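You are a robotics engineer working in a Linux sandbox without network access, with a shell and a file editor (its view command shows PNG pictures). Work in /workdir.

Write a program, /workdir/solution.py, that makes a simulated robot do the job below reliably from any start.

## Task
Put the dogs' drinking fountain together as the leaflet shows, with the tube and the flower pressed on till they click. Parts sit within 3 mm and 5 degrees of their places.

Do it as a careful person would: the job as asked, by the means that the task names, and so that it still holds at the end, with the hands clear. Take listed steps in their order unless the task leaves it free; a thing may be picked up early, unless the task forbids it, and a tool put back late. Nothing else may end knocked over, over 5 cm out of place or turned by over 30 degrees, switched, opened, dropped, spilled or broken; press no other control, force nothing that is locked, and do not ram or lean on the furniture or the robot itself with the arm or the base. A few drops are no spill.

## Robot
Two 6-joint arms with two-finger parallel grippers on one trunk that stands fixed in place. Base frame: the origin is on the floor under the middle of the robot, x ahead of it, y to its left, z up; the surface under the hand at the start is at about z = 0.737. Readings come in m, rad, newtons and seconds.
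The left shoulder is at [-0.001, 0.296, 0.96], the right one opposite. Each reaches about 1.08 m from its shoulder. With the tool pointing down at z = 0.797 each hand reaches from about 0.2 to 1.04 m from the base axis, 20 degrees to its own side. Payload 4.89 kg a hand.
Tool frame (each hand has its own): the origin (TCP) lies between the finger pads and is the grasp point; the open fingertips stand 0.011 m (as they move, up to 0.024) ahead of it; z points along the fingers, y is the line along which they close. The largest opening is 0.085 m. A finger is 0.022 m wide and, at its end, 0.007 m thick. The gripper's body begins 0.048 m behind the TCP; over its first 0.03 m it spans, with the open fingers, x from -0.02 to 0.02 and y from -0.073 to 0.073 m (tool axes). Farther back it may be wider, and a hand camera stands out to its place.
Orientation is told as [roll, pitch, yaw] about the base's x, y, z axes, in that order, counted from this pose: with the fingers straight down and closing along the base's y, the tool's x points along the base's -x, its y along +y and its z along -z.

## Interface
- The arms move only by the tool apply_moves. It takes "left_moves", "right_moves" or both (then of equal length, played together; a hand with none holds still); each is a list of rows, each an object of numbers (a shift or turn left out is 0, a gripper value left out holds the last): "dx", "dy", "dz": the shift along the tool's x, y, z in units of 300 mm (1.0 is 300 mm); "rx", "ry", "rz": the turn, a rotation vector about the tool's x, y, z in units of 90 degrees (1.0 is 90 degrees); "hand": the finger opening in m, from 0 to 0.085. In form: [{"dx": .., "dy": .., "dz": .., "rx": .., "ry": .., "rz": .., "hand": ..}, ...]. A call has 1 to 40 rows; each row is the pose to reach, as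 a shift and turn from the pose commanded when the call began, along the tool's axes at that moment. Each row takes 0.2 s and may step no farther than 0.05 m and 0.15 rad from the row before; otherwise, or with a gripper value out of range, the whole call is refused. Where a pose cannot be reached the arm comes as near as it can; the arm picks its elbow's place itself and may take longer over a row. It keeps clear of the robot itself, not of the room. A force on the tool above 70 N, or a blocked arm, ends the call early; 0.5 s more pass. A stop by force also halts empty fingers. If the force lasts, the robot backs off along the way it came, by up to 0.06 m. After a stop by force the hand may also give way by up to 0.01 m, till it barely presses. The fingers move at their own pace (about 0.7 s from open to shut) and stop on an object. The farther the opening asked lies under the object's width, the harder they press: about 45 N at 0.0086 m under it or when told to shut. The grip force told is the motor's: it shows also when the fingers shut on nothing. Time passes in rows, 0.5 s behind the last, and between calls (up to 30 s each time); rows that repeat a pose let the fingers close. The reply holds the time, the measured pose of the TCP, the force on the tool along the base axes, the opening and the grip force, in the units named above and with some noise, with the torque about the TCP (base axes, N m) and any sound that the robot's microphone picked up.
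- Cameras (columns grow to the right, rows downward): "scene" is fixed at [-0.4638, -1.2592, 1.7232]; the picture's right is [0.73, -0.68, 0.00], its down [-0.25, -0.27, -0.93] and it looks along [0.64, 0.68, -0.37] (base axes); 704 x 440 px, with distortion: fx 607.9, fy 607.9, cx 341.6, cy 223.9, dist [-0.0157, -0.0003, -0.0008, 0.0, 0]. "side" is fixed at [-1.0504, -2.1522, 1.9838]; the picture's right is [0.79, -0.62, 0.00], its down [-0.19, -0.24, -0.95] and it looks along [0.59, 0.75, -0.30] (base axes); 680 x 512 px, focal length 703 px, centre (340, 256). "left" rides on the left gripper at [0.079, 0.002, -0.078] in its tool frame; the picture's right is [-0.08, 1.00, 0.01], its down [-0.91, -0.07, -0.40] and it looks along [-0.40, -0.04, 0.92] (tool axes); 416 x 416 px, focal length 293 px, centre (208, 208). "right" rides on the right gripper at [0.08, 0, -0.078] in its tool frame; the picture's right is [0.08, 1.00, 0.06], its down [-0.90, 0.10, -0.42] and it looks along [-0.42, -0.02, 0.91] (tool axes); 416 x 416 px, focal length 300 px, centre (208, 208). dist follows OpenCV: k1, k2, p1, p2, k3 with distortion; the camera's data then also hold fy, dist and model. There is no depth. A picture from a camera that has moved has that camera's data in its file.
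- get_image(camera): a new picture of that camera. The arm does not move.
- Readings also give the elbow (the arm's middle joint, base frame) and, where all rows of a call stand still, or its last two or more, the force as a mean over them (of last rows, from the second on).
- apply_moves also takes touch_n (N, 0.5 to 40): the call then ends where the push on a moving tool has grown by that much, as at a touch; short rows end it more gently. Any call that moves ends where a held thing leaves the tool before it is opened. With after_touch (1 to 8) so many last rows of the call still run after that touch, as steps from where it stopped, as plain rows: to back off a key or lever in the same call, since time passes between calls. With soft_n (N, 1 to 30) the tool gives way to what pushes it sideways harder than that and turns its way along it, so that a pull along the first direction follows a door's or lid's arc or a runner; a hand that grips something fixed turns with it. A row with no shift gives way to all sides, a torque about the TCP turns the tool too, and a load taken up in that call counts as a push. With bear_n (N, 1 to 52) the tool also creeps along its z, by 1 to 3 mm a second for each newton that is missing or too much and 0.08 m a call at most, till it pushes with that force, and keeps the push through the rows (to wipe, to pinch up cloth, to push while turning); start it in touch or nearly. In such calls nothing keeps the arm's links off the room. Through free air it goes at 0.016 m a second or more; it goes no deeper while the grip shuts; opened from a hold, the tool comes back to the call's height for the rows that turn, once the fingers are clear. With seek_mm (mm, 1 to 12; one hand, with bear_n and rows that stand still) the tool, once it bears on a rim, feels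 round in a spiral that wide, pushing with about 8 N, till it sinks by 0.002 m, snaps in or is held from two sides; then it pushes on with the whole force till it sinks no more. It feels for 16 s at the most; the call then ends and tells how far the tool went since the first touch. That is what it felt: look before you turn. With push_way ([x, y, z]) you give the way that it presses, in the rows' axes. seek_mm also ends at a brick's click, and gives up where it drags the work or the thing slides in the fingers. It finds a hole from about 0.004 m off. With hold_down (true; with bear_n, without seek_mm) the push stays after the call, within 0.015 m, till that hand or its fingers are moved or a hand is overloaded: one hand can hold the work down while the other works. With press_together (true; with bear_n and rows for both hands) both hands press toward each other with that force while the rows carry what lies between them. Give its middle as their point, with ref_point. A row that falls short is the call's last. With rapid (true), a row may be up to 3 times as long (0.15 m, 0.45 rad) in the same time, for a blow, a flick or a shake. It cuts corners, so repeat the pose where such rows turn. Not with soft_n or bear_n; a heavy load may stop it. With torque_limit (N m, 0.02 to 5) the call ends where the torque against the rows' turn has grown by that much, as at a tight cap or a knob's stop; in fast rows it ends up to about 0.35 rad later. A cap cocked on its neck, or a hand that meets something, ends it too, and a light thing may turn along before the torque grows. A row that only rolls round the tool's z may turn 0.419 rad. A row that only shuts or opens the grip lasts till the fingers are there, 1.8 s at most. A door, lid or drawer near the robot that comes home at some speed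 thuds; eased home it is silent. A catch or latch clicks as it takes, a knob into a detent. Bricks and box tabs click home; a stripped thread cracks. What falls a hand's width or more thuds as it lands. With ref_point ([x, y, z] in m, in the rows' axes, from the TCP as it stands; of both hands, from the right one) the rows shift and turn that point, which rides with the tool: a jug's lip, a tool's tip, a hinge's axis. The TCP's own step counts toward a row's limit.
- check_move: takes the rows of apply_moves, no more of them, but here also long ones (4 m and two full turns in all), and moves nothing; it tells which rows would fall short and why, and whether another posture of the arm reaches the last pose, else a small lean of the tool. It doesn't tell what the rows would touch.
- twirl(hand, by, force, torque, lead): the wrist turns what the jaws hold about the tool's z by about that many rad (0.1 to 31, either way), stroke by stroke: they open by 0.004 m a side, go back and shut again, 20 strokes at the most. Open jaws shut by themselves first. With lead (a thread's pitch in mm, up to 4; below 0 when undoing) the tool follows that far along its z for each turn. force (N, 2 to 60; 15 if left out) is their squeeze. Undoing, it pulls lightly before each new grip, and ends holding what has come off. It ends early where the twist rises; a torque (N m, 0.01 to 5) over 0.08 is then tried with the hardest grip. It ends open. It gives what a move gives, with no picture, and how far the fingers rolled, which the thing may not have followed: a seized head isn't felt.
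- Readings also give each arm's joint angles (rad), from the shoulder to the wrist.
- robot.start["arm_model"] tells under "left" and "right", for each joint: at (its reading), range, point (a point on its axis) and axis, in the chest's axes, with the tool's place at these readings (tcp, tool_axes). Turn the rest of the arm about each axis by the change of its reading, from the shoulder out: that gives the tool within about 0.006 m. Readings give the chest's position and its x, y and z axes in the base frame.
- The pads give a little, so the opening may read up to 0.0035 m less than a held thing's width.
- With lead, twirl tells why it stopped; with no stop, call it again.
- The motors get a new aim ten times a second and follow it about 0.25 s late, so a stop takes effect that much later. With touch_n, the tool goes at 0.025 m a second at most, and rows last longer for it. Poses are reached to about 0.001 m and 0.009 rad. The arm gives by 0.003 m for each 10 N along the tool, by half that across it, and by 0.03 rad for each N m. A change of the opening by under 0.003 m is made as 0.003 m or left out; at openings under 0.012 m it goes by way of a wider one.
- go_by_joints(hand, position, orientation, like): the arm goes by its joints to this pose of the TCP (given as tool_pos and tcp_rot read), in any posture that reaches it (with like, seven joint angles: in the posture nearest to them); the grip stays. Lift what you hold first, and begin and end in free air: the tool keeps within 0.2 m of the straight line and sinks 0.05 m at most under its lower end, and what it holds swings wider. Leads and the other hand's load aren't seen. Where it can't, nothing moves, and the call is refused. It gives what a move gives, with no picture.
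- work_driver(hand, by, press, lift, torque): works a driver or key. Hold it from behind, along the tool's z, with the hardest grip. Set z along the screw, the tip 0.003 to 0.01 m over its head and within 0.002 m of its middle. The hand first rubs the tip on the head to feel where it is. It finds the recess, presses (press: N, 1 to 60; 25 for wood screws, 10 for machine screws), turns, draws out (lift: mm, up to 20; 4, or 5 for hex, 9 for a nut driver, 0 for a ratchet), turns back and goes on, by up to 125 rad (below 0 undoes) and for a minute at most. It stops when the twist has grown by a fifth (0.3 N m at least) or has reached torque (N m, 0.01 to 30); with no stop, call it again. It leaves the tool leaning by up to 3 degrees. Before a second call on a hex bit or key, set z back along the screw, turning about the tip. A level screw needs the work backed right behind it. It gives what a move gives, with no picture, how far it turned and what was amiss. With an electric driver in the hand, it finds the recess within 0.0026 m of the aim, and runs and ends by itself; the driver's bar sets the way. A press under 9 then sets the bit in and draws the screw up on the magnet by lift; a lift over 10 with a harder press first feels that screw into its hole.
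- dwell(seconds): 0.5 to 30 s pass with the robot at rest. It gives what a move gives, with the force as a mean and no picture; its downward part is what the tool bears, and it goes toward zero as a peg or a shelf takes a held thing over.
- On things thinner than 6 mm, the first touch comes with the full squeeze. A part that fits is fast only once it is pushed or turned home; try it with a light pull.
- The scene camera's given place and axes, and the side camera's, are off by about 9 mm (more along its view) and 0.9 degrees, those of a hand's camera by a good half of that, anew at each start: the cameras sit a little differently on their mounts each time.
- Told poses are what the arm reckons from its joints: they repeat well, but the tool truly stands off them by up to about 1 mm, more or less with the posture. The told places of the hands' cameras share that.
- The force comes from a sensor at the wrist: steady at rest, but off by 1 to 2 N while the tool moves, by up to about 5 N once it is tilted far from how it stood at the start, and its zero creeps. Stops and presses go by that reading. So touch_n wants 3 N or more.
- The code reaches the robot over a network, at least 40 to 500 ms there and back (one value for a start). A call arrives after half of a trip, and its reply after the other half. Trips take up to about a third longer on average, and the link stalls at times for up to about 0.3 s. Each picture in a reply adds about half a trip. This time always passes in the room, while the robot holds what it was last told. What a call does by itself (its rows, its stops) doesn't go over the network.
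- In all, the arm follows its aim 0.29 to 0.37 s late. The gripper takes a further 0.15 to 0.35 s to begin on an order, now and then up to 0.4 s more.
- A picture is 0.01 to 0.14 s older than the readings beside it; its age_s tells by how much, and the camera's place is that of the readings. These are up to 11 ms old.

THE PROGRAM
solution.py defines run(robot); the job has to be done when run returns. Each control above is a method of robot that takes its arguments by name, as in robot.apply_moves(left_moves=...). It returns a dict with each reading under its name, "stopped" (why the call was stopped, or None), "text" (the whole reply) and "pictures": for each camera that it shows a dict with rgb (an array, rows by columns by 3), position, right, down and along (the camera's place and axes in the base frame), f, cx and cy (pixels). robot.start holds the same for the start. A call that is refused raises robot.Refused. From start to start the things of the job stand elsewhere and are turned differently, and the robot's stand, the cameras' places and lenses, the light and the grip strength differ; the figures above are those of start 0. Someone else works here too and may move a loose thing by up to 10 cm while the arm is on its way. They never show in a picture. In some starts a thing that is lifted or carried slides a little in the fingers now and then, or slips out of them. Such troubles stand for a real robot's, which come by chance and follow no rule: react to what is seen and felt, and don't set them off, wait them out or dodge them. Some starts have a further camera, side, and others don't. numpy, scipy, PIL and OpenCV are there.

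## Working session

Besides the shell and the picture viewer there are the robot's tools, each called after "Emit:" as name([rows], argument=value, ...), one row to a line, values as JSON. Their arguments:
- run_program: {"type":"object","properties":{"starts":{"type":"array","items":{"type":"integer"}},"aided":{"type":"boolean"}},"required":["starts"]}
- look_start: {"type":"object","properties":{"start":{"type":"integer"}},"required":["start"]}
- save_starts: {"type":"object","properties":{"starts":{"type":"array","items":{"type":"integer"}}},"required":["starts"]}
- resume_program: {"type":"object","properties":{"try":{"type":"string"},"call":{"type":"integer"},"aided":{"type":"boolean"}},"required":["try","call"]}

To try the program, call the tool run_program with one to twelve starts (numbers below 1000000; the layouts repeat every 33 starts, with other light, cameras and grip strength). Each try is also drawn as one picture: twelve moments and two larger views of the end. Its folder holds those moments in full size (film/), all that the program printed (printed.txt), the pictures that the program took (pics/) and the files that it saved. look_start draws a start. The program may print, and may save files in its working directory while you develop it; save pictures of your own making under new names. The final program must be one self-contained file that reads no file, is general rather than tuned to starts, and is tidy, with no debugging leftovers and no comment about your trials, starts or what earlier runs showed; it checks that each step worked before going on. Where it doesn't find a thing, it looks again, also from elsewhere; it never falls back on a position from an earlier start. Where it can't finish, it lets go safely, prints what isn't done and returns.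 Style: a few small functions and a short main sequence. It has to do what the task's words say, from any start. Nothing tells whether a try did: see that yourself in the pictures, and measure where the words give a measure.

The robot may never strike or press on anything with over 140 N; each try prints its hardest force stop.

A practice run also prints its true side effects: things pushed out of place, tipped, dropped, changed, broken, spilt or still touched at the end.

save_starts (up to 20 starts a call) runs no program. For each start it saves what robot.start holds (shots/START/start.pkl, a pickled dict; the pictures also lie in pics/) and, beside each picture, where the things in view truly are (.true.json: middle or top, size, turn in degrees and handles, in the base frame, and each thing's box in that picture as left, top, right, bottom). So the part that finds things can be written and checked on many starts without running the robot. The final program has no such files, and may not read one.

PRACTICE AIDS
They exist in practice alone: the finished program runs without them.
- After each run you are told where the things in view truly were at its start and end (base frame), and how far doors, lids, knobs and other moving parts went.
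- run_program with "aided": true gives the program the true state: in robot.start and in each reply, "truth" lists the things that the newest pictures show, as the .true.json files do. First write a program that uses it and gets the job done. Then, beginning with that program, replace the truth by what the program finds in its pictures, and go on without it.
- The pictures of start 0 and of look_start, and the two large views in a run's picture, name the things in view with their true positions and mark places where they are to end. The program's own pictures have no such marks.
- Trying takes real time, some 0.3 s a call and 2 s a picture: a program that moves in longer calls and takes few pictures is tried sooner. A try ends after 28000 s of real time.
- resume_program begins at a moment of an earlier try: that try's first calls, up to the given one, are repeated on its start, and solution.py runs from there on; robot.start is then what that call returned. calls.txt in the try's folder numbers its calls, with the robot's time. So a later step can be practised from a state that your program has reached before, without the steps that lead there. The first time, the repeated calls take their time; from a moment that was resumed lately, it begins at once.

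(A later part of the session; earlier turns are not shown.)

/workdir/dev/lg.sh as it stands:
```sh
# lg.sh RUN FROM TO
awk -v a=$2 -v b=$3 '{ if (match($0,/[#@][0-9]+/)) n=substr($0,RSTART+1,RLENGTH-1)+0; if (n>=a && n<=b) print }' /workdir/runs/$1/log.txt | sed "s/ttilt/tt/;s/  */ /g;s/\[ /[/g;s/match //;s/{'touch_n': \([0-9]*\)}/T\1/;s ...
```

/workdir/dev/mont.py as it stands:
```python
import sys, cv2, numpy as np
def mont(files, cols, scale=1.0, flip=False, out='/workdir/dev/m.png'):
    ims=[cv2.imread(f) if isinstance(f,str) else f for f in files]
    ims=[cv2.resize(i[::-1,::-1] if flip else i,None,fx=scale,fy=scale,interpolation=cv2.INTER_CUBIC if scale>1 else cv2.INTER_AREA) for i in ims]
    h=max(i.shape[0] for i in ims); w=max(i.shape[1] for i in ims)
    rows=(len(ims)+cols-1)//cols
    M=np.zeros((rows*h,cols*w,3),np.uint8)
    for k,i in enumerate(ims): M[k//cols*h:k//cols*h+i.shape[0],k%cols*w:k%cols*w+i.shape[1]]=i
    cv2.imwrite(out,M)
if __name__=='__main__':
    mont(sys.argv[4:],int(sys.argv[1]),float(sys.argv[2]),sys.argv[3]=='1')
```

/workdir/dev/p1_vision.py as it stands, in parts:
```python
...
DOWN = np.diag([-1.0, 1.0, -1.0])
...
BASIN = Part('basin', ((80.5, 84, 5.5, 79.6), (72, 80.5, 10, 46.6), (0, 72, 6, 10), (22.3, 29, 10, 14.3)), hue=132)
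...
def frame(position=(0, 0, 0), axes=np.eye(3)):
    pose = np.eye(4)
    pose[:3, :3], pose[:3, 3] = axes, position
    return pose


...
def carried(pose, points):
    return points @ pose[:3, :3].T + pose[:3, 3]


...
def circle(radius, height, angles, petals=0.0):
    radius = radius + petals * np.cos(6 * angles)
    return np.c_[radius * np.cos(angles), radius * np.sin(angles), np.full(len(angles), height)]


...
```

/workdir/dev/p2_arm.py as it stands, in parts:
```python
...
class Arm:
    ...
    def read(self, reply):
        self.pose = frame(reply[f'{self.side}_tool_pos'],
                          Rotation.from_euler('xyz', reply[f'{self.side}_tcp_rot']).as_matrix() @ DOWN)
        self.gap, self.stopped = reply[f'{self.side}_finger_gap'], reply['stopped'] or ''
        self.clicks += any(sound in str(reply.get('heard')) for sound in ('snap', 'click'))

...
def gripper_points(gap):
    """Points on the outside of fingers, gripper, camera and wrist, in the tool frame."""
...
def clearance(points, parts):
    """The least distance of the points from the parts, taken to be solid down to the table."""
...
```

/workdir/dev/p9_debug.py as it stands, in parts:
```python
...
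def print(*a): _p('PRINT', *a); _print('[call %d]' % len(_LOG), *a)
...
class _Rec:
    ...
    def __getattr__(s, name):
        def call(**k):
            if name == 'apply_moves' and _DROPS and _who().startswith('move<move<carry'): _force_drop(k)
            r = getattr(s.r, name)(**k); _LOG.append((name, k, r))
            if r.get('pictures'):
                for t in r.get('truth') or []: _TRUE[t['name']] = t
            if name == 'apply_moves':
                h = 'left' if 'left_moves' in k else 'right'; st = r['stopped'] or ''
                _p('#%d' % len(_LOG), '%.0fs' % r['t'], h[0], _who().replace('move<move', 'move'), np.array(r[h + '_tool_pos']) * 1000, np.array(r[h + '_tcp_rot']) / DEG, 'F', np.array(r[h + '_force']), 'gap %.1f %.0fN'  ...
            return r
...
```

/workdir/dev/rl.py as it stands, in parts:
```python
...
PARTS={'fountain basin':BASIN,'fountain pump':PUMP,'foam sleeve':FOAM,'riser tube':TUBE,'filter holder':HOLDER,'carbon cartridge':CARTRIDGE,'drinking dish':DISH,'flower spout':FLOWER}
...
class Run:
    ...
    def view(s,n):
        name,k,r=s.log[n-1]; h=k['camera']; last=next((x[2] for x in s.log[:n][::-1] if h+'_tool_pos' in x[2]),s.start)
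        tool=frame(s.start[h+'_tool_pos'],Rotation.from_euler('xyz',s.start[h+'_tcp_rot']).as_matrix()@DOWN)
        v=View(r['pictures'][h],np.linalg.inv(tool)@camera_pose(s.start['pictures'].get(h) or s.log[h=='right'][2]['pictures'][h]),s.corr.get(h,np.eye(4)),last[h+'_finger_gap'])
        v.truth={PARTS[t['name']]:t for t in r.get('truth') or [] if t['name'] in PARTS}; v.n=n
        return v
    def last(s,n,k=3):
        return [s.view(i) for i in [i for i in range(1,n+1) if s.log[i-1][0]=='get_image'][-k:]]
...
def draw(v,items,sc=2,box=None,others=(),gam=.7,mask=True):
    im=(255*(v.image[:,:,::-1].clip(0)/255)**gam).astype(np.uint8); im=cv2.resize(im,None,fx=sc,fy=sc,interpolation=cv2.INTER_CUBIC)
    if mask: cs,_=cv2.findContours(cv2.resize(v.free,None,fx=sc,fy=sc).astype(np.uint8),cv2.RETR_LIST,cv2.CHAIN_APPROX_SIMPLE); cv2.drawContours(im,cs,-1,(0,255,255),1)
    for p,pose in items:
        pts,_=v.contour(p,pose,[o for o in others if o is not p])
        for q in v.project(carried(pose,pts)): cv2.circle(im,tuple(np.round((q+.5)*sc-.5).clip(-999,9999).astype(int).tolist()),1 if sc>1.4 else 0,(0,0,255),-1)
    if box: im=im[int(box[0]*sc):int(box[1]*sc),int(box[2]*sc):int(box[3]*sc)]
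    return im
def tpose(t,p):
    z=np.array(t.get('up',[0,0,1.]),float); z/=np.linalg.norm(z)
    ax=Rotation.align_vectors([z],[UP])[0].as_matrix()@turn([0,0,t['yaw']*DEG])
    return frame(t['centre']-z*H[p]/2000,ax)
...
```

View /workdir/dev/m.png

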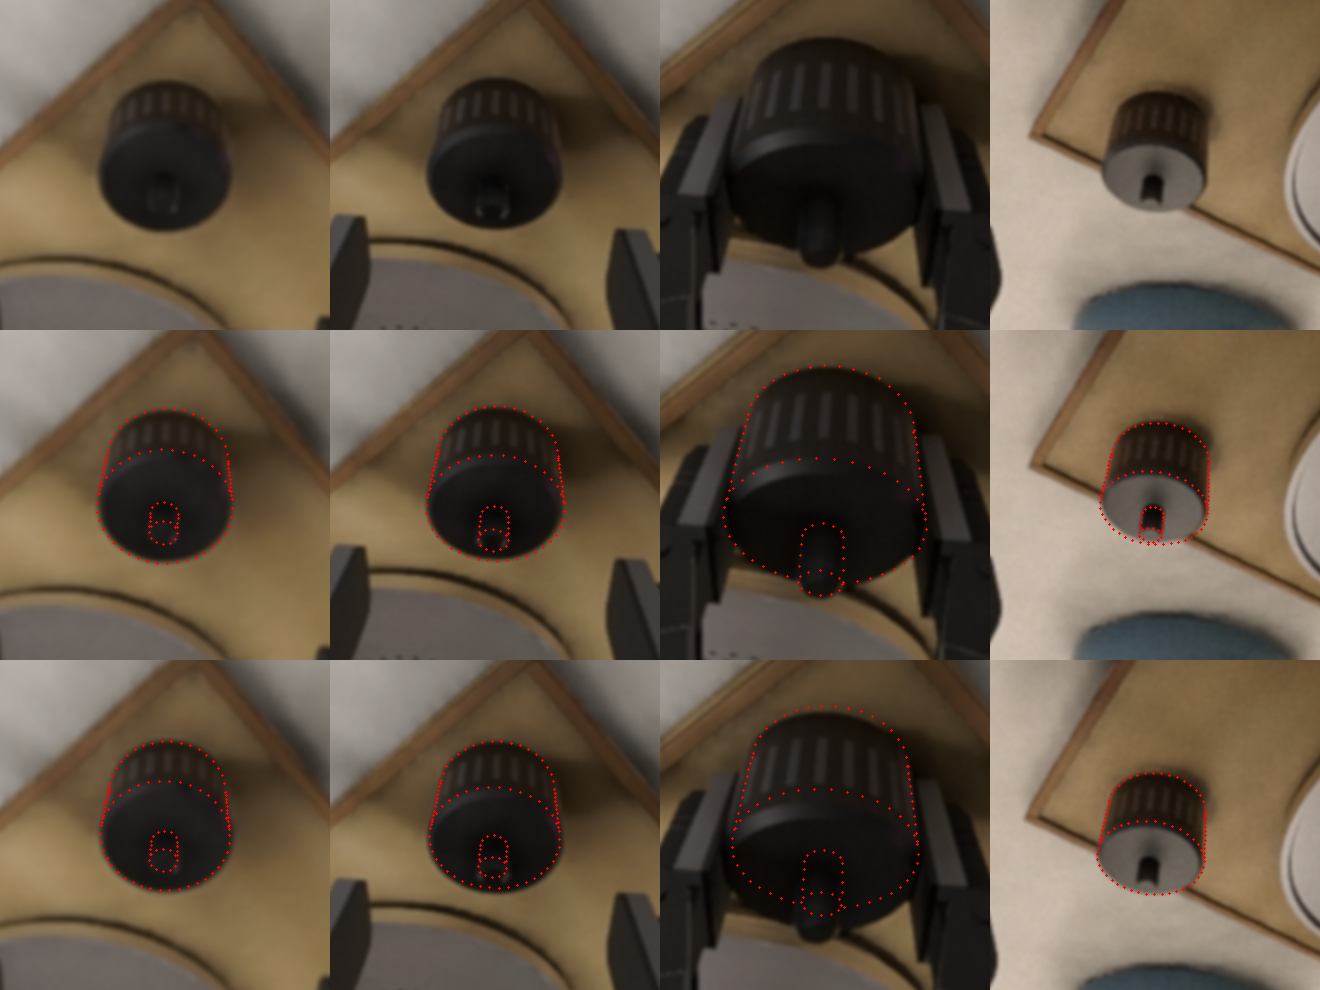

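```bash
cd /workdir/dev && cat ../runs/020_start34/printed.txt | cut -c1-150 | head -30; N=$(grep -m1 "fell short" ../runs/020_start34/printed.txt | sed 's/.call \([0-9]*\).*/\1/'); sh lg.sh 020_start34 $((N-8)) $((N+4))
```

```text
[call 47] Trouble: stopped in row 6 (right hand): the held thing left the tool; the commanded pose is now the measured one
[call 73] Trouble: the fingers missed the pump
[call 99] Trouble: the fingers missed the pump
[call 120] Trouble: the right arm fell short
[call 121] Trouble: the right arm fell short
[call 122] Trouble: the right arm fell short
[call 123] Trouble: the right arm fell short
[call 124] Trouble: the right arm fell short
[call 125] Trouble: the right arm fell short
[call 126] Trouble: the right arm fell short
[call 126] Stopped: a step failed again and again
[call 126] Not fitted: pump, foam sleeve, riser tube, filter holder, cartridge, drinking dish, flower
#113 l move<travel [701.7 103.8 935.1] [0.1 -14.8 -77.8] F [0.3 0.4 -0.8] gap 85.3 0N 
#114 l move<travel [697.9 61.2 866.7] [0. -0.2 -18.2] F [0.2 0.4 -0.2] gap 85.3 0N 
#116 l move<travel [697.9 60.9 935.1] [0. -0.2 -18.2] F [-0.1 0.1 -0.2] gap 85.3 0N 
#117 l move<travel [693.9 27.6 857.9] [-0.1 -14.8 41.9] F [0.3 1.3 0.9] gap 85.3 0N 
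 @118 search relocate pump 0.72 [719.5 63.2 753.3] tilt 0.0 err [-0.5 0.2 0.3] tt 0
 @118 hunt relocate pump 0.80 [719.7 63.1 783.6] tilt 179.7 err [-0.4 0.1 -13.4] tt 0
 @118 choose_route bring pump relay cost 309 right lean -135 gap 55 goal tilt 80
#119 l move<park [321.5 201.8 1040. ] [0. -0.3 -16.2] F [0. 0. 0.] gap 85.3 0N 
#120 r move<travel [652.9 -169.7 963.3] [-22.3 -35.7 -171. ] F [-1.1 -0.7 -0.3] gap 55.1 0N right hand out of reach, approached as far as the arm can: row 20 (row 20: joi
PRINT Trouble: the right arm fell short
#121 r move<travel [652.5 -171.1 963.7] [-22.3 -35.6 -171.5] F [-1. -0.7 -0.8] gap 85.3 0N right hand out of reach, approached as far as the arm can: row 2 (row 2: joint 
PRINT Trouble: the right arm fell short
#122 r move<travel [653. -171.9 963.6] [-22.9 -35.9 -171.6] F [-0.9 -0.7 -0.2] gap 85.3 0N right hand out of reach, approached as far as the arm can: row 2 (row 2: joint 
PRINT Trouble: the right arm fell short
#123 r move<travel [652.6 -173.3 964.3] [-23.3 -36. -171.8] F [-0.8 -0.5 -0.6] gap 85.3 0N right hand out of reach, approached as far as the arm can: row 2 (row 2: joint 
PRINT Trouble: the right arm fell short
#124 r move<travel [653.4 -174.7 964.3] [-23.7 -36.2 -171.9] F [-0.9 -0.3 -0.5] gap 85.3 0N right hand out of reach, approached as far as the arm can: row 2 (row 2: joint
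PRINT Trouble: the right arm fell short
```

```bash
cd /workdir/dev && for s in 22 31 38; do echo == $s; cat ../runs/020_start$s/printed.txt | cut -c1-150 | head -16;  grep -E "choose_route|feel<pick" ../runs/020_start$s/log.txt | sed 's/  */ /g' | cut -c1-150 | head -26; done
```

```text
== 22
[call 69] Trouble: forced drop
[call 95] Trouble: the fingers missed the foam sleeve
[call 120] Trouble: the fingers missed the foam sleeve
[call 146] Trouble: the fingers missed the foam sleeve
[call 270] Trouble: the drinking dish is not where it was
[call 326] The fountain is complete.
 @37 choose_route bring pump direct cost 35 left lean 10 gap 61 goal tilt 0
#44 92s l feel<pick<bring [724.1 202.7 787.6] [ -0.1 -10.1 -1. ] F [-0.4 0.6 0.6] gap 61.3 0N {'touch_n': 5} 
 @59 choose_route bring foam sleeve direct cost 28 left lean 10 gap 76 goal tilt 0
#65 126s l feel<pick<bring [740.1 283.4 779.2] [ -0.1 -10.2 -1.4] F [-0.5 0.1 0.7] gap 76.4 0N {'touch_n': 5} 
 @88 choose_route bring foam sleeve relay cost 180 right lean 45 gap 66 goal tilt 0
#95 205s r feel<pick<bring [829.6 -23.1 804.3] [ -5.6 0.4 126.2] F [0.2 0.3 0.4] gap 66.1 0N {'touch_n': 5} TOUCH
 @113 choose_route bring foam sleeve relay cost 180 left lean -45 gap 66 goal tilt 0
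#120 277s l feel<pick<bring [830. -22.2 804.5] [ 5.9 -0.7 -53.4] F [0. 0.9 1. ] gap 66.4 0N {'touch_n': 5} TOUCH
 @139 choose_route bring foam sleeve relay cost 206 right lean 45 gap 66 goal tilt 0
#146 347s r feel<pick<bring [830.1 -23.1 804.7] [ -5.9 0.5 126. ] F [-0.3 0.2 1.1] gap 66.1 0N {'touch_n': 5} TOUCH
 @164 choose_route bring foam sleeve relay cost 195 left lean -45 gap 76 goal tilt 0
#171 422s l feel<pick<bring [831.9 -21.5 797.7] [ 2.2 -0.8 -50.2] F [0.9 0. 3.3] gap 75.6 1N {'touch_n': 5} 
 @180 choose_route bring foam sleeve direct cost 22 right lean 0 gap 76 goal tilt 0
#187 455s r feel<pick<bring [671.2 -50.4 769.6] [ 0.2 0.2 14.6] F [-0.2 -0.3 0.6] gap 75.9 0N {'touch_n': 5} 
 @203 choose_route bring riser tube direct cost 30 right lean 0 gap 33 goal tilt 0
#209 490s r feel<pick<bring [ 934.2 -374.1 819.3] [-0.2 0.3 -0.5] F [-0.4 -0.5 0.8] gap 33.3 0N {'touch_n': 5} 
 @224 choose_route bring filter holder direct cost 43 left lean 15 gap 44 goal tilt 0
#233 535s l feel<pick<bring [841.4 201.9 785.7] [ 0.1 -15. 0. ] F [-0.1 0.4 0.1] gap 44.0 0N {'touch_n': 5} 
 @245 choose_route bring cartridge direct cost 16 right lean 0 gap 76 goal tilt 0
#252 573s r feel<pick<bring [ 639.2 -376.5 769.3] [ 0.1 0.3 -15.7] F [ 0. -0.5 0.4] gap 75.9 0N {'touch_n': 5} 
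 @264 choose_route bring drinking dish direct cost 27 right lean 5 gap 48 goal tilt 0
 @286 choose_route bring drinking dish direct cost 26 right lean 5 gap 48 goal tilt 0
#294 663s r feel<pick<bring [ 819. -291.1 790.6] [ 0. -5.1 -3.6] F [-0.4 -0.2 0.5] gap 47.9 0N {'touch_n': 5} 
 @306 choose_route bring flower direct cost 22 right lean 5 gap 71 goal tilt 0
#312 696s r feel<pick<bring [ 643.9 -236.4 770.9] [ 0.1 -4.9 14. ] F [-0.2 -0.1 0.2] gap 70.8 0N {'touch_n': 5} 
== 31
[call 44] Trouble: forced drop
[call 137] Trouble: the fingers missed the pump
[call 163] Trouble: the fingers missed the pump
[call 189] Trouble: the fingers missed the pump
[call 215] Trouble: the fingers missed the pump
[call 241] Trouble: the fingers missed the pump
[call 267] Trouble: the fingers missed the pump
[call 293] Trouble: the fingers missed the pump
[call 295] Stopped: a step failed again and again
[call 295] Not fitted: pump, foam sleeve, riser tube, filter holder, cartridge, drinking dish, flower
 @33 choose_route bring pump direct cost 33 left lean 0 gap 61 goal tilt 0
#40 90s l feel<pick<bring [825.4 180. 785.6] [-0.1 0.1 -0.2] F [-0.6 -0.2 0.1] gap 61.2 0N {'touch_n': 5} 
 @64 choose_route bring pump relay cost 299 left lean 105 gap 55 goal tilt 55
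#71 169s l feel<pick<bring [812.4 127.8 767.5] [ 4.6 56.9 77.6] F [ 1.1 0.2 -1.2] gap 55.2 0N {'touch_n': 5} 
 @97 choose_route bring pump relay cost 257 left lean -105 gap 51 goal tilt 55
#104 278s l feel<pick<bring [635.7 -5.3 777.7] [ 6.9 -38.1 -86.8] F [-0.3 -0.2 -2.1] gap 51.1 0N {'touch_n': 5} 
 @130 choose_route bring pump relay cost 227 left lean 45 gap 61 goal tilt 0
#137 357s l feel<pick<bring [657.9 -22.7 805.3] [-21.6 43.7 7.7] F [ 1.9 0.3 -0.5] gap 61.7 0N {'touch_n': 5} TOUCH
 @156 choose_route bring pump relay cost 260 left lean 45 gap 61 goal tilt 0
#163 424s l feel<pick<bring [656.8 -24.1 805.7] [-21.7 44. 7.5] F [ 2.1 0.2 -0.4] gap 61.7 0N {'touch_n': 5} TOUCH
 @182 choose_route bring pump relay cost 285 left lean 45 gap 61 goal tilt 0
#189 493s l feel<pick<bring [655.5 -23.9 804.1] [-21.7 43.4 7.5] F [0.4 0.3 1.4] gap 61.7 0N {'touch_n': 5} TOUCH
 @208 choose_route bring pump relay cost 312 left lean 45 gap 61 goal tilt 0
#215 585s l feel<pick<bring [656.6 -23.6 805.4] [-21.6 43.9 7.3] F [0.1 0.6 1. ] gap 61.7 0N {'touch_n': 5} TOUCH
 @234 choose_route bring pump relay cost 338 left lean 45 gap 61 goal tilt 0
#241 651s l feel<pick<bring [655.8 -23.7 804.2] [-21.2 43.7 8.4] F [0.9 0.8 1.8] gap 61.7 0N {'touch_n': 5} TOUCH
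 @260 choose_route bring pump relay cost 362 left lean 45 gap 61 goal tilt 0
#267 715s l feel<pick<bring [655.9 -23.9 804.5] [-21.4 43.6 7.9] F [-0.8 0.3 2. ] gap 61.7 0N {'touch_n': 5} TOUCH
 @286 choose_route bring pump relay cost 389 left lean 45 gap 61 goal tilt 0
#293 778s l feel<pick<bring [656.8 -22.3 805.8] [-21.8 44.3 7.2] F [ 2.3 -0.1 -0.2] gap 61.7 0N {'touch_n': 5} TOUCH
== 38
[call 66] Trouble: forced drop
[call 117] Trouble: forced drop
[call 151] Trouble: the fingers missed the riser tube
[call 176] Trouble: the fingers missed the riser tube
[call 201] Trouble: the fingers missed the riser tube
[call 226] Trouble: the fingers missed the riser tube
[call 251] Trouble: the fingers missed the riser tube
[call 276] Trouble: the fingers missed the riser tube
[call 301] Trouble: the fingers missed the riser tube
[call 326] Trouble: the fingers missed the riser tube
[call 351] Trouble: the fingers missed the riser tube
[call 353] Stopped: a step failed again and again
[call 353] Not fitted: riser tube, filter holder, cartridge, drinking dish, flower
 @34 choose_route bring pump direct cost 39 right lean 5 gap 61 goal tilt 0
#40 82s r feel<pick<bring [828.1 60.7 773.2] [ 0.2 -5. 29.3] F [ 0.2 -0.5 0.1] gap 61.2 0N {'touch_n': 5} head pan, tilt: [-0.265, 0.728]
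 @55 choose_route bring foam sleeve relay cost 65 left lean 0 gap 76 goal tilt 0
#62 121s l feel<pick<bring [864.5 121.3 764. ] [ 0.1 0. -15.9] F [ 0.4 -0.3 0.1] gap 76.3 0N {'touch_n': 5} head pan, tilt: [-0.265, 0.728]
 @86 choose_route bring foam sleeve direct cost 52 right lean 10 gap 76 goal tilt 0
#93 192s r feel<pick<bring [846.2 93. 765.5] [ 0. -9.8 13.1] F [-0.6 0.2 0.2] gap 76.3 0N {'touch_n': 5} head pan, tilt: [-0.265, 0.728]
 @107 choose_route bring riser tube direct cost 30 right lean 0 gap 33 goal tilt 0
#113 225s r feel<pick<bring [ 897.3 -573.3 806.5] [ -0.1 -0.1 -15.2] F [-0.9 0.8 -0.3] gap 32.8 0N {'touch_n': 5} head pan, tilt: [-0.265, 0.728]
 @144 choose_route bring riser tube relay cost 246 right lean 60 gap 27 goal tilt 0
#151 334s r feel<pick<bring [ 905. -629.6 771.9] [ 16.7 25.3 -65.2] F [-1.1 -0.6 0.6] gap 27.5 0N {'touch_n': 5} TOUCH head pan, tilt: [-0.265, 0.728]
 @169 choose_route bring riser tube relay cost 260 right lean -60 gap 27 goal tilt 0
#176 424s r feel<pick<bring [ 892. -564.3 768.1] [ 0.2 -33.4 -73.6] F [-0.3 1. -0.9] gap 26.8 0N {'touch_n': 5} TOUCH head pan, tilt: [-0.265, 0.728]
 @194 choose_route bring riser tube relay cost 269 right lean 60 gap 27 goal tilt 0
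#201 513s r feel<pick<bring [ 906.8 -630.8 771.8] [ 16.5 25.3 -64.9] F [-1. -0.7 1.3] gap 27.3 0N {'touch_n': 5} TOUCH head pan, tilt: [-0.265, 0.728]
 @219 choose_route bring riser tube relay cost 284 right lean -60 gap 27 goal tilt 0
#226 600s r feel<pick<bring [ 892.8 -564.5 767.2] [ -0.1 -33.8 -73.5] F [ 0. 1.4 -0.4] gap 27.3 0N {'touch_n': 5} TOUCH head pan, tilt: [-0.265, 0.728
 @244 choose_route bring riser tube relay cost 295 right lean 60 gap 27 goal tilt 0
#251 686s r feel<pick<bring [ 906.4 -631. 771.2] [ 16.6 25.3 -65.2] F [-0.7 0.2 -0.1] gap 26.8 0N {'touch_n': 5} TOUCH head pan, tilt: [-0.265, 0.728]
 @269 choose_route bring riser tube relay cost 345 right lean 60 gap 23 goal tilt 0
#276 774s r feel<pick<bring [ 902.1 -634. 772.1] [ 32.4 22.1 -57.3] F [-0.5 -0.3 0.1] gap 22.9 0N {'touch_n': 5} TOUCH head pan, tilt: [-0.265, 0.728]
 @294 choose_route bring riser tube relay cost 373 right lean 60 gap 23 goal tilt 0
#301 860s r feel<pick<bring [ 902.7 -633.3 772.1] [ 32.8 22.5 -57.3] F [-0.4 -0.1 0. ] gap 22.9 0N {'touch_n': 5} TOUCH head pan, tilt: [-0.265, 0.728
 @319 choose_route bring riser tube relay cost 394 right lean 60 gap 23 goal tilt 0
#326 947s r feel<pick<bring [ 904. -631.2 771.8] [ 32.5 22.3 -57.1] F [-0.5 -0.5 -0.2] gap 23.1 0N {'touch_n': 5} TOUCH head pan, tilt: [-0.265, 0.728
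 @344 choose_route bring riser tube relay cost 422 right lean 60 gap 23 goal tilt 0
#351 1034s r feel<pick<bring [ 906. -628.4 772.2] [ 32.6 22. -56.3] F [-0.5 -0.6 0.1] gap 23.1 0N {'touch_n': 5} TOUCH head pan, tilt: [-0.265, 0.728]
```

```bash
cd /workdir/dev && cat > a8.py <<'E'
from rl import *
ims=[]
for name,ns in (('020_start22',(95,171)),('020_start31',(137,)),('020_start38',(151,176,276))):
  r=Run(name)
  for n in ns:
    _,k,rep=r.log[n-1]; h='left' if 'left_moves' in k else 'right'
    tool=frame(rep[h+'_tool_pos'],Rotation.from_euler('xyz',rep[h+'_tcp_rot']).as_matrix()@DOWN); gap=rep[h+'_finger_gap']
    prev=r.log[n-2][2]; went=np.linalg.norm(np.subtract(prev[h+'_tool_pos'],rep[h+'_tool_pos'])); want=k[h+'_moves'][-1]['dz']*.3
    v=r.last(n,1)[0]; print(name,n,'short %.1f'%((want-went)*1000),'torque',rep[h+'_wrist_torque'],rep['stopped'][:200])
    P=gripper_points(gap); W=carried(tool,P); i=np.argsort(W[:,2])[:2]; print('  lowest',P[i]*1000,W[i]*1000)
    for t in r.log[v.n-1][2]['truth']:
        print('    ',t['name'],np.array(t['centre'])*1000,t.get('size'),t['tilt'],t['yaw'],end=' ')
        if t['name'] in PARTS:
            p=PARTS[t['name']]; p.pose=tpose(t,p); print('clear %.1f'%(clearance(W,[p])*1000),'in tool',carried(np.linalg.inv(tool),np.array(t['centre']))*1000,end='')
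        print()
    ims.append(draw(v,[(p,p.pose) for p in v.truth],sc=1.1))
mont(ims,3)
E
python3 a8.py
```

```text
020_start22 95 short 7.4 torque [-0.03, 0.04, 0.01] stopped in row 10 (right hand): the force on the tool changed by as much as was asked; the commanded pose now lies on the row's line, as far along as the tool got
  lowest [[-11.    41.05  17.12]
 [  0.    41.05  17.12]] [[791.58 -37.5  783.17]
 [798.08 -46.37 783.25]]
     fountain basin [856. -48. 786.] [0.171, 0.171, 0.08] 0 15.0 clear 2.1 in tool [35.56 -4.74 19.1 ]
     fountain pump [856. -48. 774.] [0.043, 0.043, 0.044] 0 -85.0 clear 15.9 in tool [35.47 -3.56 31.05]
     foam sleeve [834. -23. 780.] [0.058, 0.058, 0.024] 134 153.0 clear 2.2 in tool [ 2.35 -1.21 24.55]
     filter holder [845. 202. 768.] [0.156, 0.156, 0.028] 0 -100.0 clear 20.0 in tool [-172.74 -141.31   49.15]
     carbon cartridge [ 639. -377.  755.] [0.058, 0.058, 0.018] 0 -25.0 clear 20.0 in tool [172.52 366.09  14.76]
     drinking dish [ 850. -286.  770.] [0.17, 0.17, 0.032] 0 -162.0 clear 20.0 in tool [223.9  141.74  22.11]
     riser tube [ 935. -374.  795.] [0.015, 0.015, 0.082] 0 143.0 clear 20.0 in tool [345.29 122.89  -0.31]
     flower spout [ 645. -237.  760.] [0.054, 0.054, 0.028] 0 -16.0 clear 20.0 in tool [ 63.16 278.38  17.59]
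     pump parts board [820. 218. 752.] [0.25, 0.25, 0.012] 0 -87.0 
     fountain leaflet [1120.  -16.  879.] [0.42, 0.193, 0.265] 0 -85.0 
     spout parts board [ 840. -297.  755.] [0.25, 0.25, 0.018] 0 -86.0 Traceback (most recent call last):
  File "/workdir/dev/a8.py", line 9, in <module>
    v=r.last(n,1)[0]; print(name,n,'short %.1f'%((want-went)*1000),'torque',rep[h+'_wrist_torque'],rep['stopped'][:200])
                                                                                                   ~~~~~~~~~~~~~~^^^^^^
TypeError: 'NoneType' object is not subscriptable
```

View /workdir/dev/m.png

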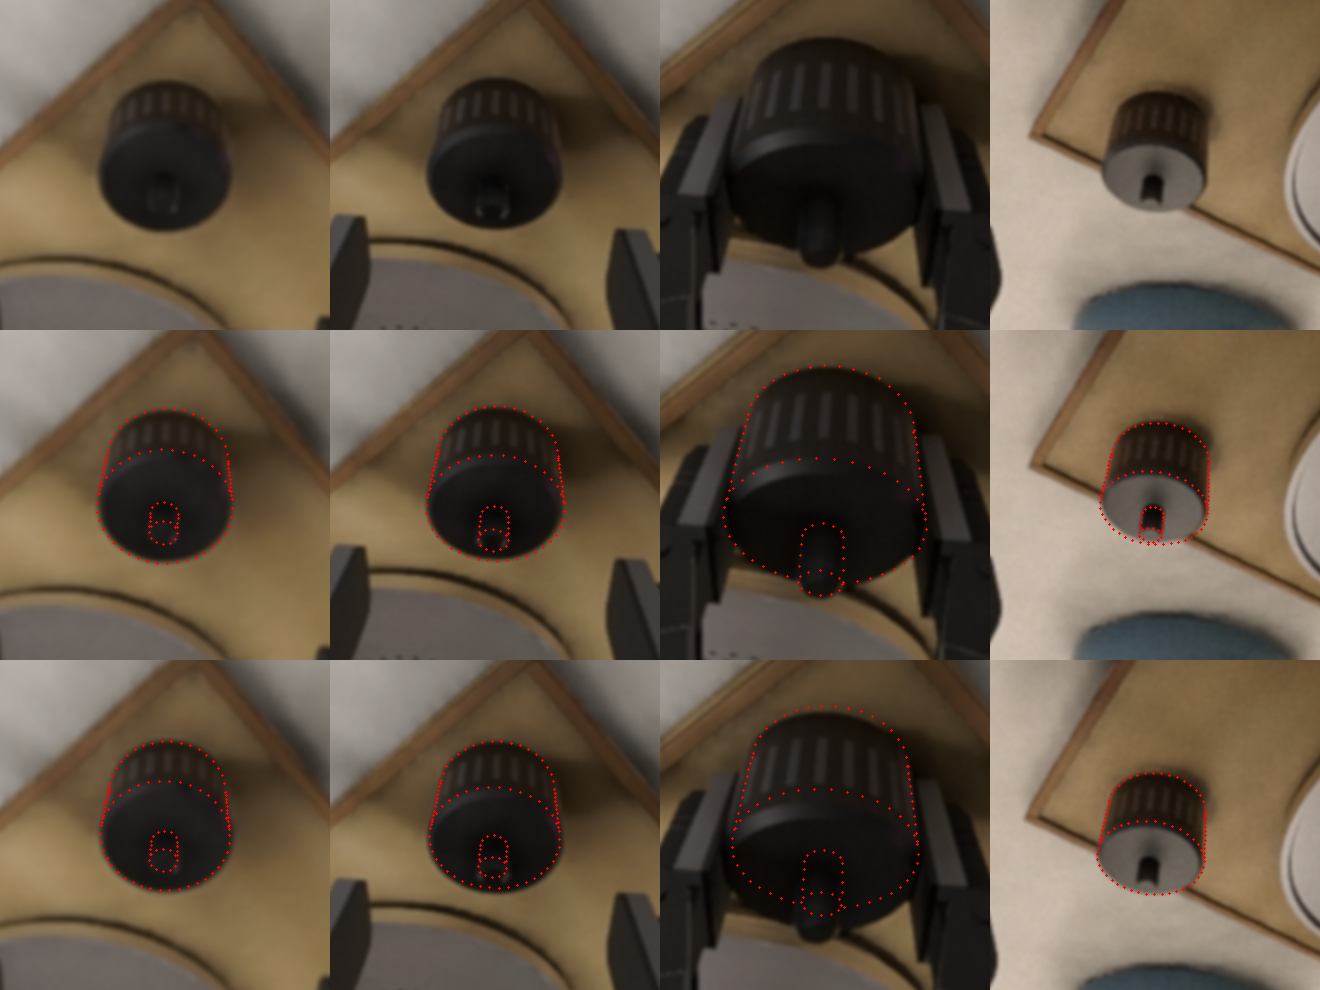

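```bash
cd /workdir/dev && sed -i "s/,rep\['stopped'\]\[:200\])/)/" a8.py && python3 a8.py | grep -v -E "clear 20.0|leaflet"
```

```text
020_start22 95 short 7.4 torque [-0.03, 0.04, 0.01]
  lowest [[-11.    41.05  17.12]
 [  0.    41.05  17.12]] [[791.58 -37.5  783.17]
 [798.08 -46.37 783.25]]
     fountain basin [856. -48. 786.] [0.171, 0.171, 0.08] 0 15.0 clear 2.1 in tool [35.56 -4.74 19.1 ]
     fountain pump [856. -48. 774.] [0.043, 0.043, 0.044] 0 -85.0 clear 15.9 in tool [35.47 -3.56 31.05]
     foam sleeve [834. -23. 780.] [0.058, 0.058, 0.024] 134 153.0 clear 2.2 in tool [ 2.35 -1.21 24.55]
     pump parts board [820. 218. 752.] [0.25, 0.25, 0.012] 0 -87.0 
     spout parts board [ 840. -297.  755.] [0.25, 0.25, 0.018] 0 -86.0 
020_start22 171 short 0.9 torque [-0.19, 0.16, 0.09]
  lowest [[ 11.   -45.8   14.12]
 [  0.   -45.8   14.12]] [[790.25 -42.18 781.7 ]
 [797.3  -50.63 781.85]]
     fountain basin [856. -48. 786.] [0.171, 0.171, 0.08] 0 15.0 clear 2.0 in tool [-35.62   1.08  12.25]
     foam sleeve [834. -23. 780.] [0.058, 0.058, 0.024] 134 153.0 clear 8.8 in tool [-2.25 -0.02 17.75]
     pump parts board [820. 218. 752.] [0.25, 0.25, 0.012] 0 -87.0 
     spout parts board [ 840. -297.  755.] [0.25, 0.25, 0.018] 0 -86.0 
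020_start31 137 short 42.3 torque [-0.1, 0.25, -0.19]
  lowest [[-11.    38.85  18.3 ]
 [-11.    30.85  18.3 ]] [[640.4    4.59 775.06]
 [643.41  -2.51 777.19]]
     fountain basin [822. -19. 784.] [0.171, 0.171, 0.08] 0 -105.0 clear 19.8 in tool [-132.62  -52.81  -83.78]Traceback (most recent call last):
  File "/workdir/dev/a8.py", line 12, in <module>
    print('    ',t['name'],np.array(t['centre'])*1000,t.get('size'),t['tilt'],t['yaw'],end=' ')
                                                                    ~^^^^^^^^
KeyError: 'tilt'
```

```bash
cd /workdir/dev && python3 - <<'E'
s=open('a8.py').read()
s=s.replace("t['tilt'],t['yaw']","t.get('tilt'),t.get('yaw')").replace("        print()\n","""            if p is BASIN:
                R=carried(np.linalg.inv(tool)@p.pose,circle(.083,.08,np.arange(0,6.3,.02))); print(' rim',R[np.hypot(R[:,0],R[:,1]).argmin()]*1000,end='')
        print()
""")
open('a8.py','w').write(s)
E
python3 a8.py | grep -v -E "clear 20.0|leaflet"
```

```text
020_start22 95 short 7.4 torque [-0.03, 0.04, 0.01]
  lowest [[-11.    41.05  17.12]
 [  0.    41.05  17.12]] [[791.58 -37.5  783.17]
 [798.08 -46.37 783.25]]
     fountain basin [856. -48. 786.] [0.171, 0.171, 0.08] 0 15.0 clear 2.1 in tool [35.56 -4.74 19.1 ] rim [-44.8   10.83 -23.19]
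     fountain pump [856. -48. 774.] [0.043, 0.043, 0.044] 0 -85.0 clear 15.9 in tool [35.47 -3.56 31.05]
     foam sleeve [834. -23. 780.] [0.058, 0.058, 0.024] 134 153.0 clear 2.2 in tool [ 2.35 -1.21 24.55]
     pump parts board [820. 218. 752.] [0.25, 0.25, 0.012] 0 -87.0 
     spout parts board [ 840. -297.  755.] [0.25, 0.25, 0.018] 0 -86.0 
020_start22 171 short 0.9 torque [-0.19, 0.16, 0.09]
  lowest [[ 11.   -45.8   14.12]
 [  0.   -45.8   14.12]] [[790.25 -42.18 781.7 ]
 [797.3  -50.63 781.85]]
     fountain basin [856. -48. 786.] [0.171, 0.171, 0.08] 0 15.0 clear 2.0 in tool [-35.62   1.08  12.25] rim [ 46.57  -3.67 -29.12]
     foam sleeve [834. -23. 780.] [0.058, 0.058, 0.024] 134 153.0 clear 8.8 in tool [-2.25 -0.02 17.75]
     pump parts board [820. 218. 752.] [0.25, 0.25, 0.012] 0 -87.0 
     spout parts board [ 840. -297.  755.] [0.25, 0.25, 0.018] 0 -86.0 
020_start31 137 short 42.3 torque [-0.1, 0.25, -0.19]
  lowest [[-11.    38.85  18.3 ]
 [-11.    30.85  18.3 ]] [[640.4    4.59 775.06]
 [643.41  -2.51 777.19]]
     fountain basin [822. -19. 784.] [0.171, 0.171, 0.08] 0 -105.0 clear 19.8 in tool [-132.62  -52.81  -83.78] rim [-49.01 -15.97 -71.9 ]
     pink gift box right front ear [802.  36. 541.] None None None 
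     spout parts board [ 884. -251.  753.] [0.25, 0.25, 0.018] 0 -75.0 
     pink gift box right inner wall [843. -68. 541.] None None None 
     pink gift box right outer wall [874. -13. 541.] None None None 
     pump parts board [904. 246. 750.] [0.25, 0.25, 0.012] 0 -100.0 
     pink gift box front wall [857. 133. 541.] None None None 
     teething toy [ 825. -270.  556.] [0.07, 0.029, 0.018] 0 -80.0 
     gift goods board [ 926. -250.  545.] [0.16, 0.28, 0.012] 0 -85.0 
020_start38 151 short 8.7 torque [0.11, -0.05, -0.08]
  lowest [[-11.   -21.75  23.82]
 [-11.   -13.75  23.82]] [[ 891.25 -633.21  740.92]
 [ 898.62 -630.89  743.  ]]
     riser tube [ 902. -603.  750.] [0.015, 0.015, 0.082] 87 -177.0 clear 6.3 in tool [13.6  -0.72 31.79]
     spout parts board [ 830. -486.  741.] [0.25, 0.25, 0.018] 0 -103.0 
020_start38 176 short 8.3 torque [-0.21, -0.16, -0.03]
  lowest [[ 11.   -21.4   23.88]
 [ 11.   -13.4   23.88]] [[ 872.7  -574.17  742.04]
 [ 880.37 -571.89  742.07]]
     filter holder [ 876. -468.  754.] [0.156, 0.156, 0.028] 0 -88.0 clear 10.1 in tool [ 88.65  12.06 -41.52]
     riser tube [ 903. -602.  750.] [0.015, 0.015, 0.082] 87 -177.0 clear 14.0 in tool [-22.82  -0.26  36.73]
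     spout parts board [ 830. -485.  741.] [0.25, 0.25, 0.018] 0 -103.0 
020_start38 276 short 7.7 torque [0.04, -0.02, -0.05]
  lowest [[-11.   -19.45  24.13]
 [-11.   -11.45  24.13]] [[ 898.42 -634.69  739.42]
 [ 904.97 -632.41  743.4 ]]
     riser tube [ 905. -602.  750.] [0.015, 0.015, 0.082] 87 -177.0 clear 2.8 in tool [15.17  0.55 35.92]
     spout parts board [ 831. -486.  741.] [0.25, 0.25, 0.018] 0 -103.0 
```

View /workdir/dev/m.png

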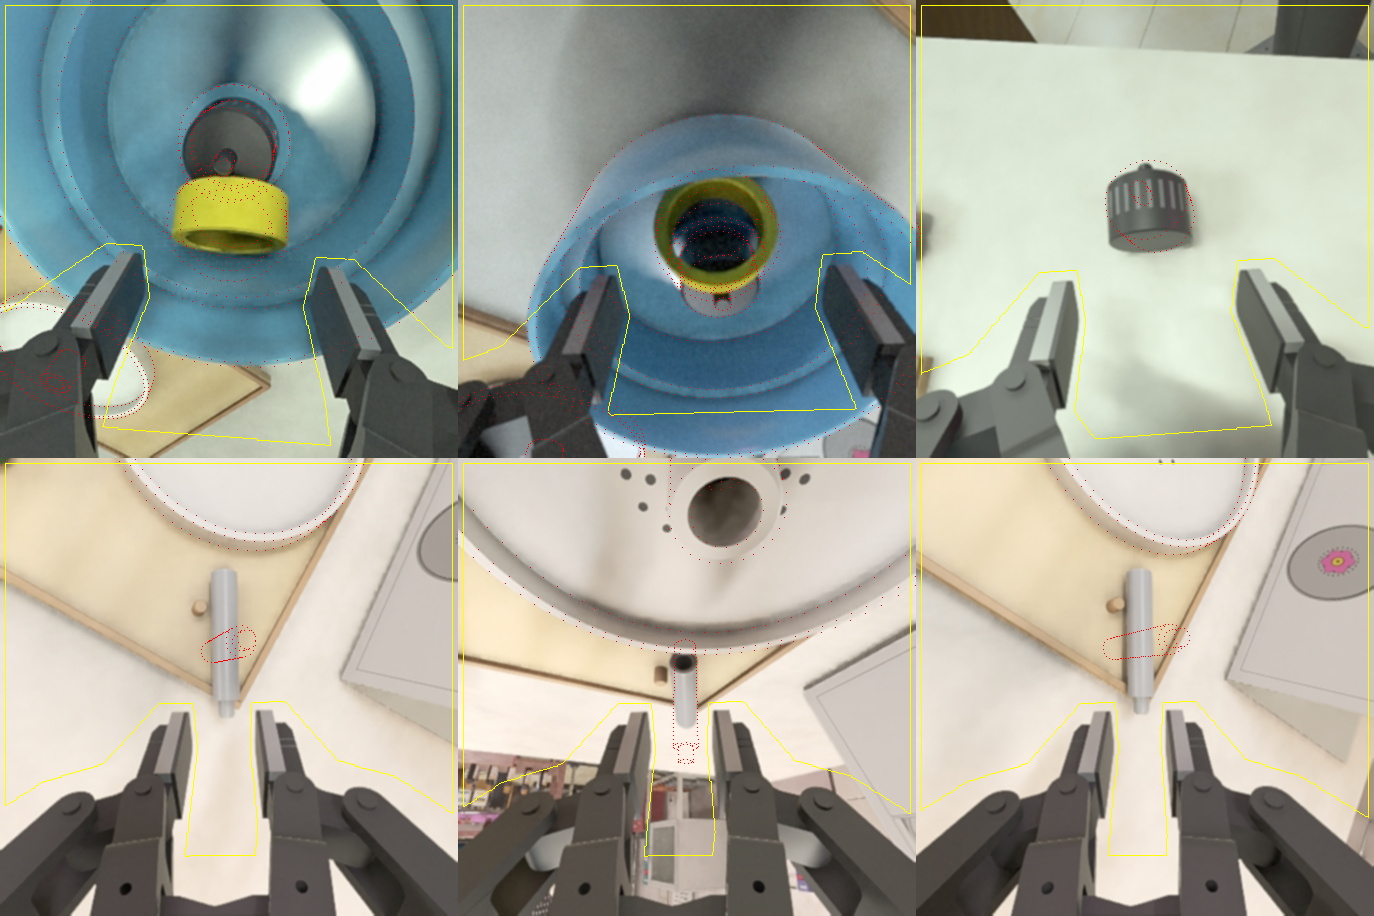

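```bash
cd /workdir/runs && for f in */log.txt; do grep -H -B1 -E "^#.*left the tool" $f | grep -v -E "FORCED|PRINT" | grep -E "left the tool" | sed 's/  */ /g;s/log.txt//;s/the held thing left the tool.*//' | cut -c1-170; done | head -70
```

```text
012_start0/:#61 130s l move<set_down<fit [842.1 138.6 784.6] [ -0.2 -0.2 -15.7] F [-0.4 0.8 -0.5] gap 54.7 1N stopped in row 1 (left hand): 
012_start0/:#80 179s l set_gap<pick<fit [841.4 137.9 771.5] [ 0. 0.1 -15.7] F [-0.1 0.5 0.2] gap 56.9 0N stopped in row 1 (left hand): 
012_start16/:#59 107s l set_gap<pick<fit [819.6 196.8 777.5] [ 0. 0.1 -0.8] F [-0.2 -0.1 0.2] gap 54.0 1N stopped in row 1 (left hand): 
012_start16/:#76 138s r set_gap<pick<fit [ 715.7 -165.1 769.6] [-0.1 -0.3 14.6] F [-0.6 -0.8 0.2] gap 54.8 1N stopped in row 1 (right hand): 
012_start19/:#79 162s l move<insert<fit [689.6 540.5 869.4] [-0.2 -5. 14.2] F [-0.5 0.9 -1.1] gap 53.0 1N stopped in row 6 (left hand): 
012_start28/:#59 100s l set_gap<pick<fit [801.1 245. 768. ] [ -0.2 -20.1 -0.7] F [0.6 0. 0.2] gap 54.8 3N stopped in row 1 (left hand): 
012_start28/:#119 199s r move<insert<fit [ 910.7 -110.3 901.1] [ 0. -5.5 14.9] F [0.3 0.2 0.4] gap 13.7 0N stopped in row 8 (right hand): 
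012_start29/:#83 154s r feel<lower<insert [ 873.9 -276.3 800.1] [ 0. 0.2 -0.1] F [ 0.7 0.4 -0.7] gap 56.9 9N {'touch_n': 4} stopped in row 6 (right hand): 
012_start31/:#67 129s l feel<lower<insert [821.9 -18.4 805.5] [ 0.3 0.6 -15.2] F [ 0. -0.1 0. ] gap 57.1 13N {'touch_n': 4} stopped in row 6 (left hand): 
012_start32/:#72 123s r feel<lower<insert [ 876.6 -296.8 790.5] [-0.4 -0.2 -0.1] F [ 0. -0.1 -0.3] gap 55.6 9N {'touch_n': 4} stopped in row 7 (right hand): 
012_start6/:#68 120s l feel<lower<insert [832.7 178.3 805.2] [ 0.1 0.1 -14.8] F [ 0.3 -0.6 0.6] gap 57.0 8N {'touch_n': 4} stopped in row 7 (left hand): 
012_start8/:#66 126s l feel<set_down<fit [ 733.1 -132.6 760.9] [ 0.3 0.8 -29.8] F [ 0. -0.4 1.6] gap 53.6 2N {'touch_n': 4} stopped in row 11 (left hand): 
012_start8/:#92 176s r feel<lower<insert [ 915.2 -131.9 791.1] [-0.2 -4.6 15.2] F [-0.2 0.3 0.9] gap 57.2 11N {'touch_n': 4} stopped in row 7 (right hand): 
012_start8/:#205 393s r move<insert<fit [ 731.6 -131.6 902.1] [ -0.1 -10. 14.7] F [-0.4 0.7 -0.1] gap 20.0 0N stopped in row 7 (right hand): 
013_start10/:#62 112s l set_gap<pick<bring [771.9 353.6 779.7] [ 0. 0. -0.8] F [-0.5 -0.6 1.9] gap 52.4 2N stopped in row 1 (left hand): 
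013_start12/:#68 115s l feel<lower<insert [ 755.8 -178.6 793. ] [ 0. -4.6 -44.4] F [-1.5 -0.2 0.3] gap 56.4 11N {'touch_n': 4} stopped in row 7 (left hand): 
013_start14/:#63 125s l move<carry [784.6 209.8 808.3] [ 0. -5.1 -0.4] F [ 0. -0.1 0. ] gap 53.2 2N stopped in row 3 (left hand): 
013_start18/:#68 130s l feel<lower<insert [761.6 -70.2 799.8] [ 0.1 0.9 -30.3] F [-0.6 -0.9 0.4] gap 54.7 5N {'touch_n': 4} stopped in row 8 (left hand): 
013_start2/:#62 111s l move<carry [698.4 204.4 796.7] [ 0. -10.1 0. ] F [-0.2 0.8 -0.8] gap 54.7 1N stopped in row 1 (left hand): 
013_start31/:#72 144s l set_gap<pick<bring [837.5 322.7 776.6] [ 0. -0.1 -1. ] F [-0.1 0.1 0.2] gap 55.9 0N stopped in row 1 (left hand): 
013_start4/:#67 124s r feel<lower<insert [ 746. -241.3 798.8] [-0.3 -0.1 -0.1] F [ 0.1 0. -0.2] gap 56.0 4N {'touch_n': 4} stopped in row 7 (right hand): 
013_start4/:#104 184s r move<carry [816.7 -54.8 911.5] [-0.1 -5. 19. ] F [0.7 0.1 0.1] gap 16.0 0N stopped in row 4 (right hand): 
013_start4/:#178 314s r move<carry [ 513.8 -400.2 852.4] [ -0.1 0.1 -38.2] F [ 0.2 0. -0.2] gap 41.3 0N stopped in row 5 (right hand): 
014_start25/:#90 173s l set_gap<pick<bring [737.3 256. 773. ] [-0.1 0.2 -1.4] F [0.2 0. 0.4] gap 55.1 0N stopped in row 1 (left hand): 
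014_start25/:#289 660s r move<carry [ 833.9 -153.5 924.1] [ 9.1 15.8 -49.5] F [-0.4 0.9 0.3] gap 19.2 0N stopped in row 6 (right hand): 
020_start14/:#78 156s l feel<lower<insert [ 761.6 -154.5 800. ] [ 0. -6.9 -30. ] F [ 0.2 0. -0.4] gap 57.2 17N {'touch_n': 4} stopped in row 7 (left hand): 
020_start21/:#71 136s l feel<lower<insert [ 719.7 -209.2 796.9] [ 0.1 -5.1 -29.9] F [ 1.8 -0.5 0.7] gap 57.1 8N {'touch_n': 4} stopped in row 8 (left hand): 
020_start22/:#178 435s l feel<set_down<bring [665.4 -59.2 767.6] [ 0.7 45.8 -119.6] F [0.6 1.2 1.2] gap 54.0 1N {'touch_n': 4} stopped in row 15 (left hand): 
020_start22/:#188 457s r set_gap<pick<bring [670.4 -50.7 769.3] [-0.3 -0.1 14.6] F [-0.1 -0.2 0.5] gap 56.0 1N stopped in row 1 (right hand): 
020_start22/:#189 459s r set_gap<pick<bring [670.5 -50.7 769. ] [-0.3 -0.2 14.5] F [-0.1 -0.5 0.3] gap 55.7 2N stopped in row 1 (right hand): 
020_start24/:#70 144s l set_gap<pick<bring [820.9 168.5 781.1] [ 0.1 -5. -15.4] F [-0.6 0.4 -0.1] gap 54.8 2N stopped in row 1 (left hand): 
020_start34/:#47 100s r move<carry [717.2 64.1 888. ] [-0.1 0.1 29. ] F [ 0.1 -0.5 0.1] gap 34.3 0N stopped in row 6 (right hand): 
020_start49/:#149 331s r move<carry [ 693.6 -171.1 911.9] [ 1.9 -60.3 13.6] F [1.1 0.2 1.6] gap 0.0 33N stopped in row 16 (right hand): 
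020_start49/:#214 486s r move<carry [ 814.9 -393.7 899.1] [-0.1 -5.2 -4.2] F [ 0.5 0.3 -0.2] gap 16.3 0N stopped in row 7 (right hand): 
```

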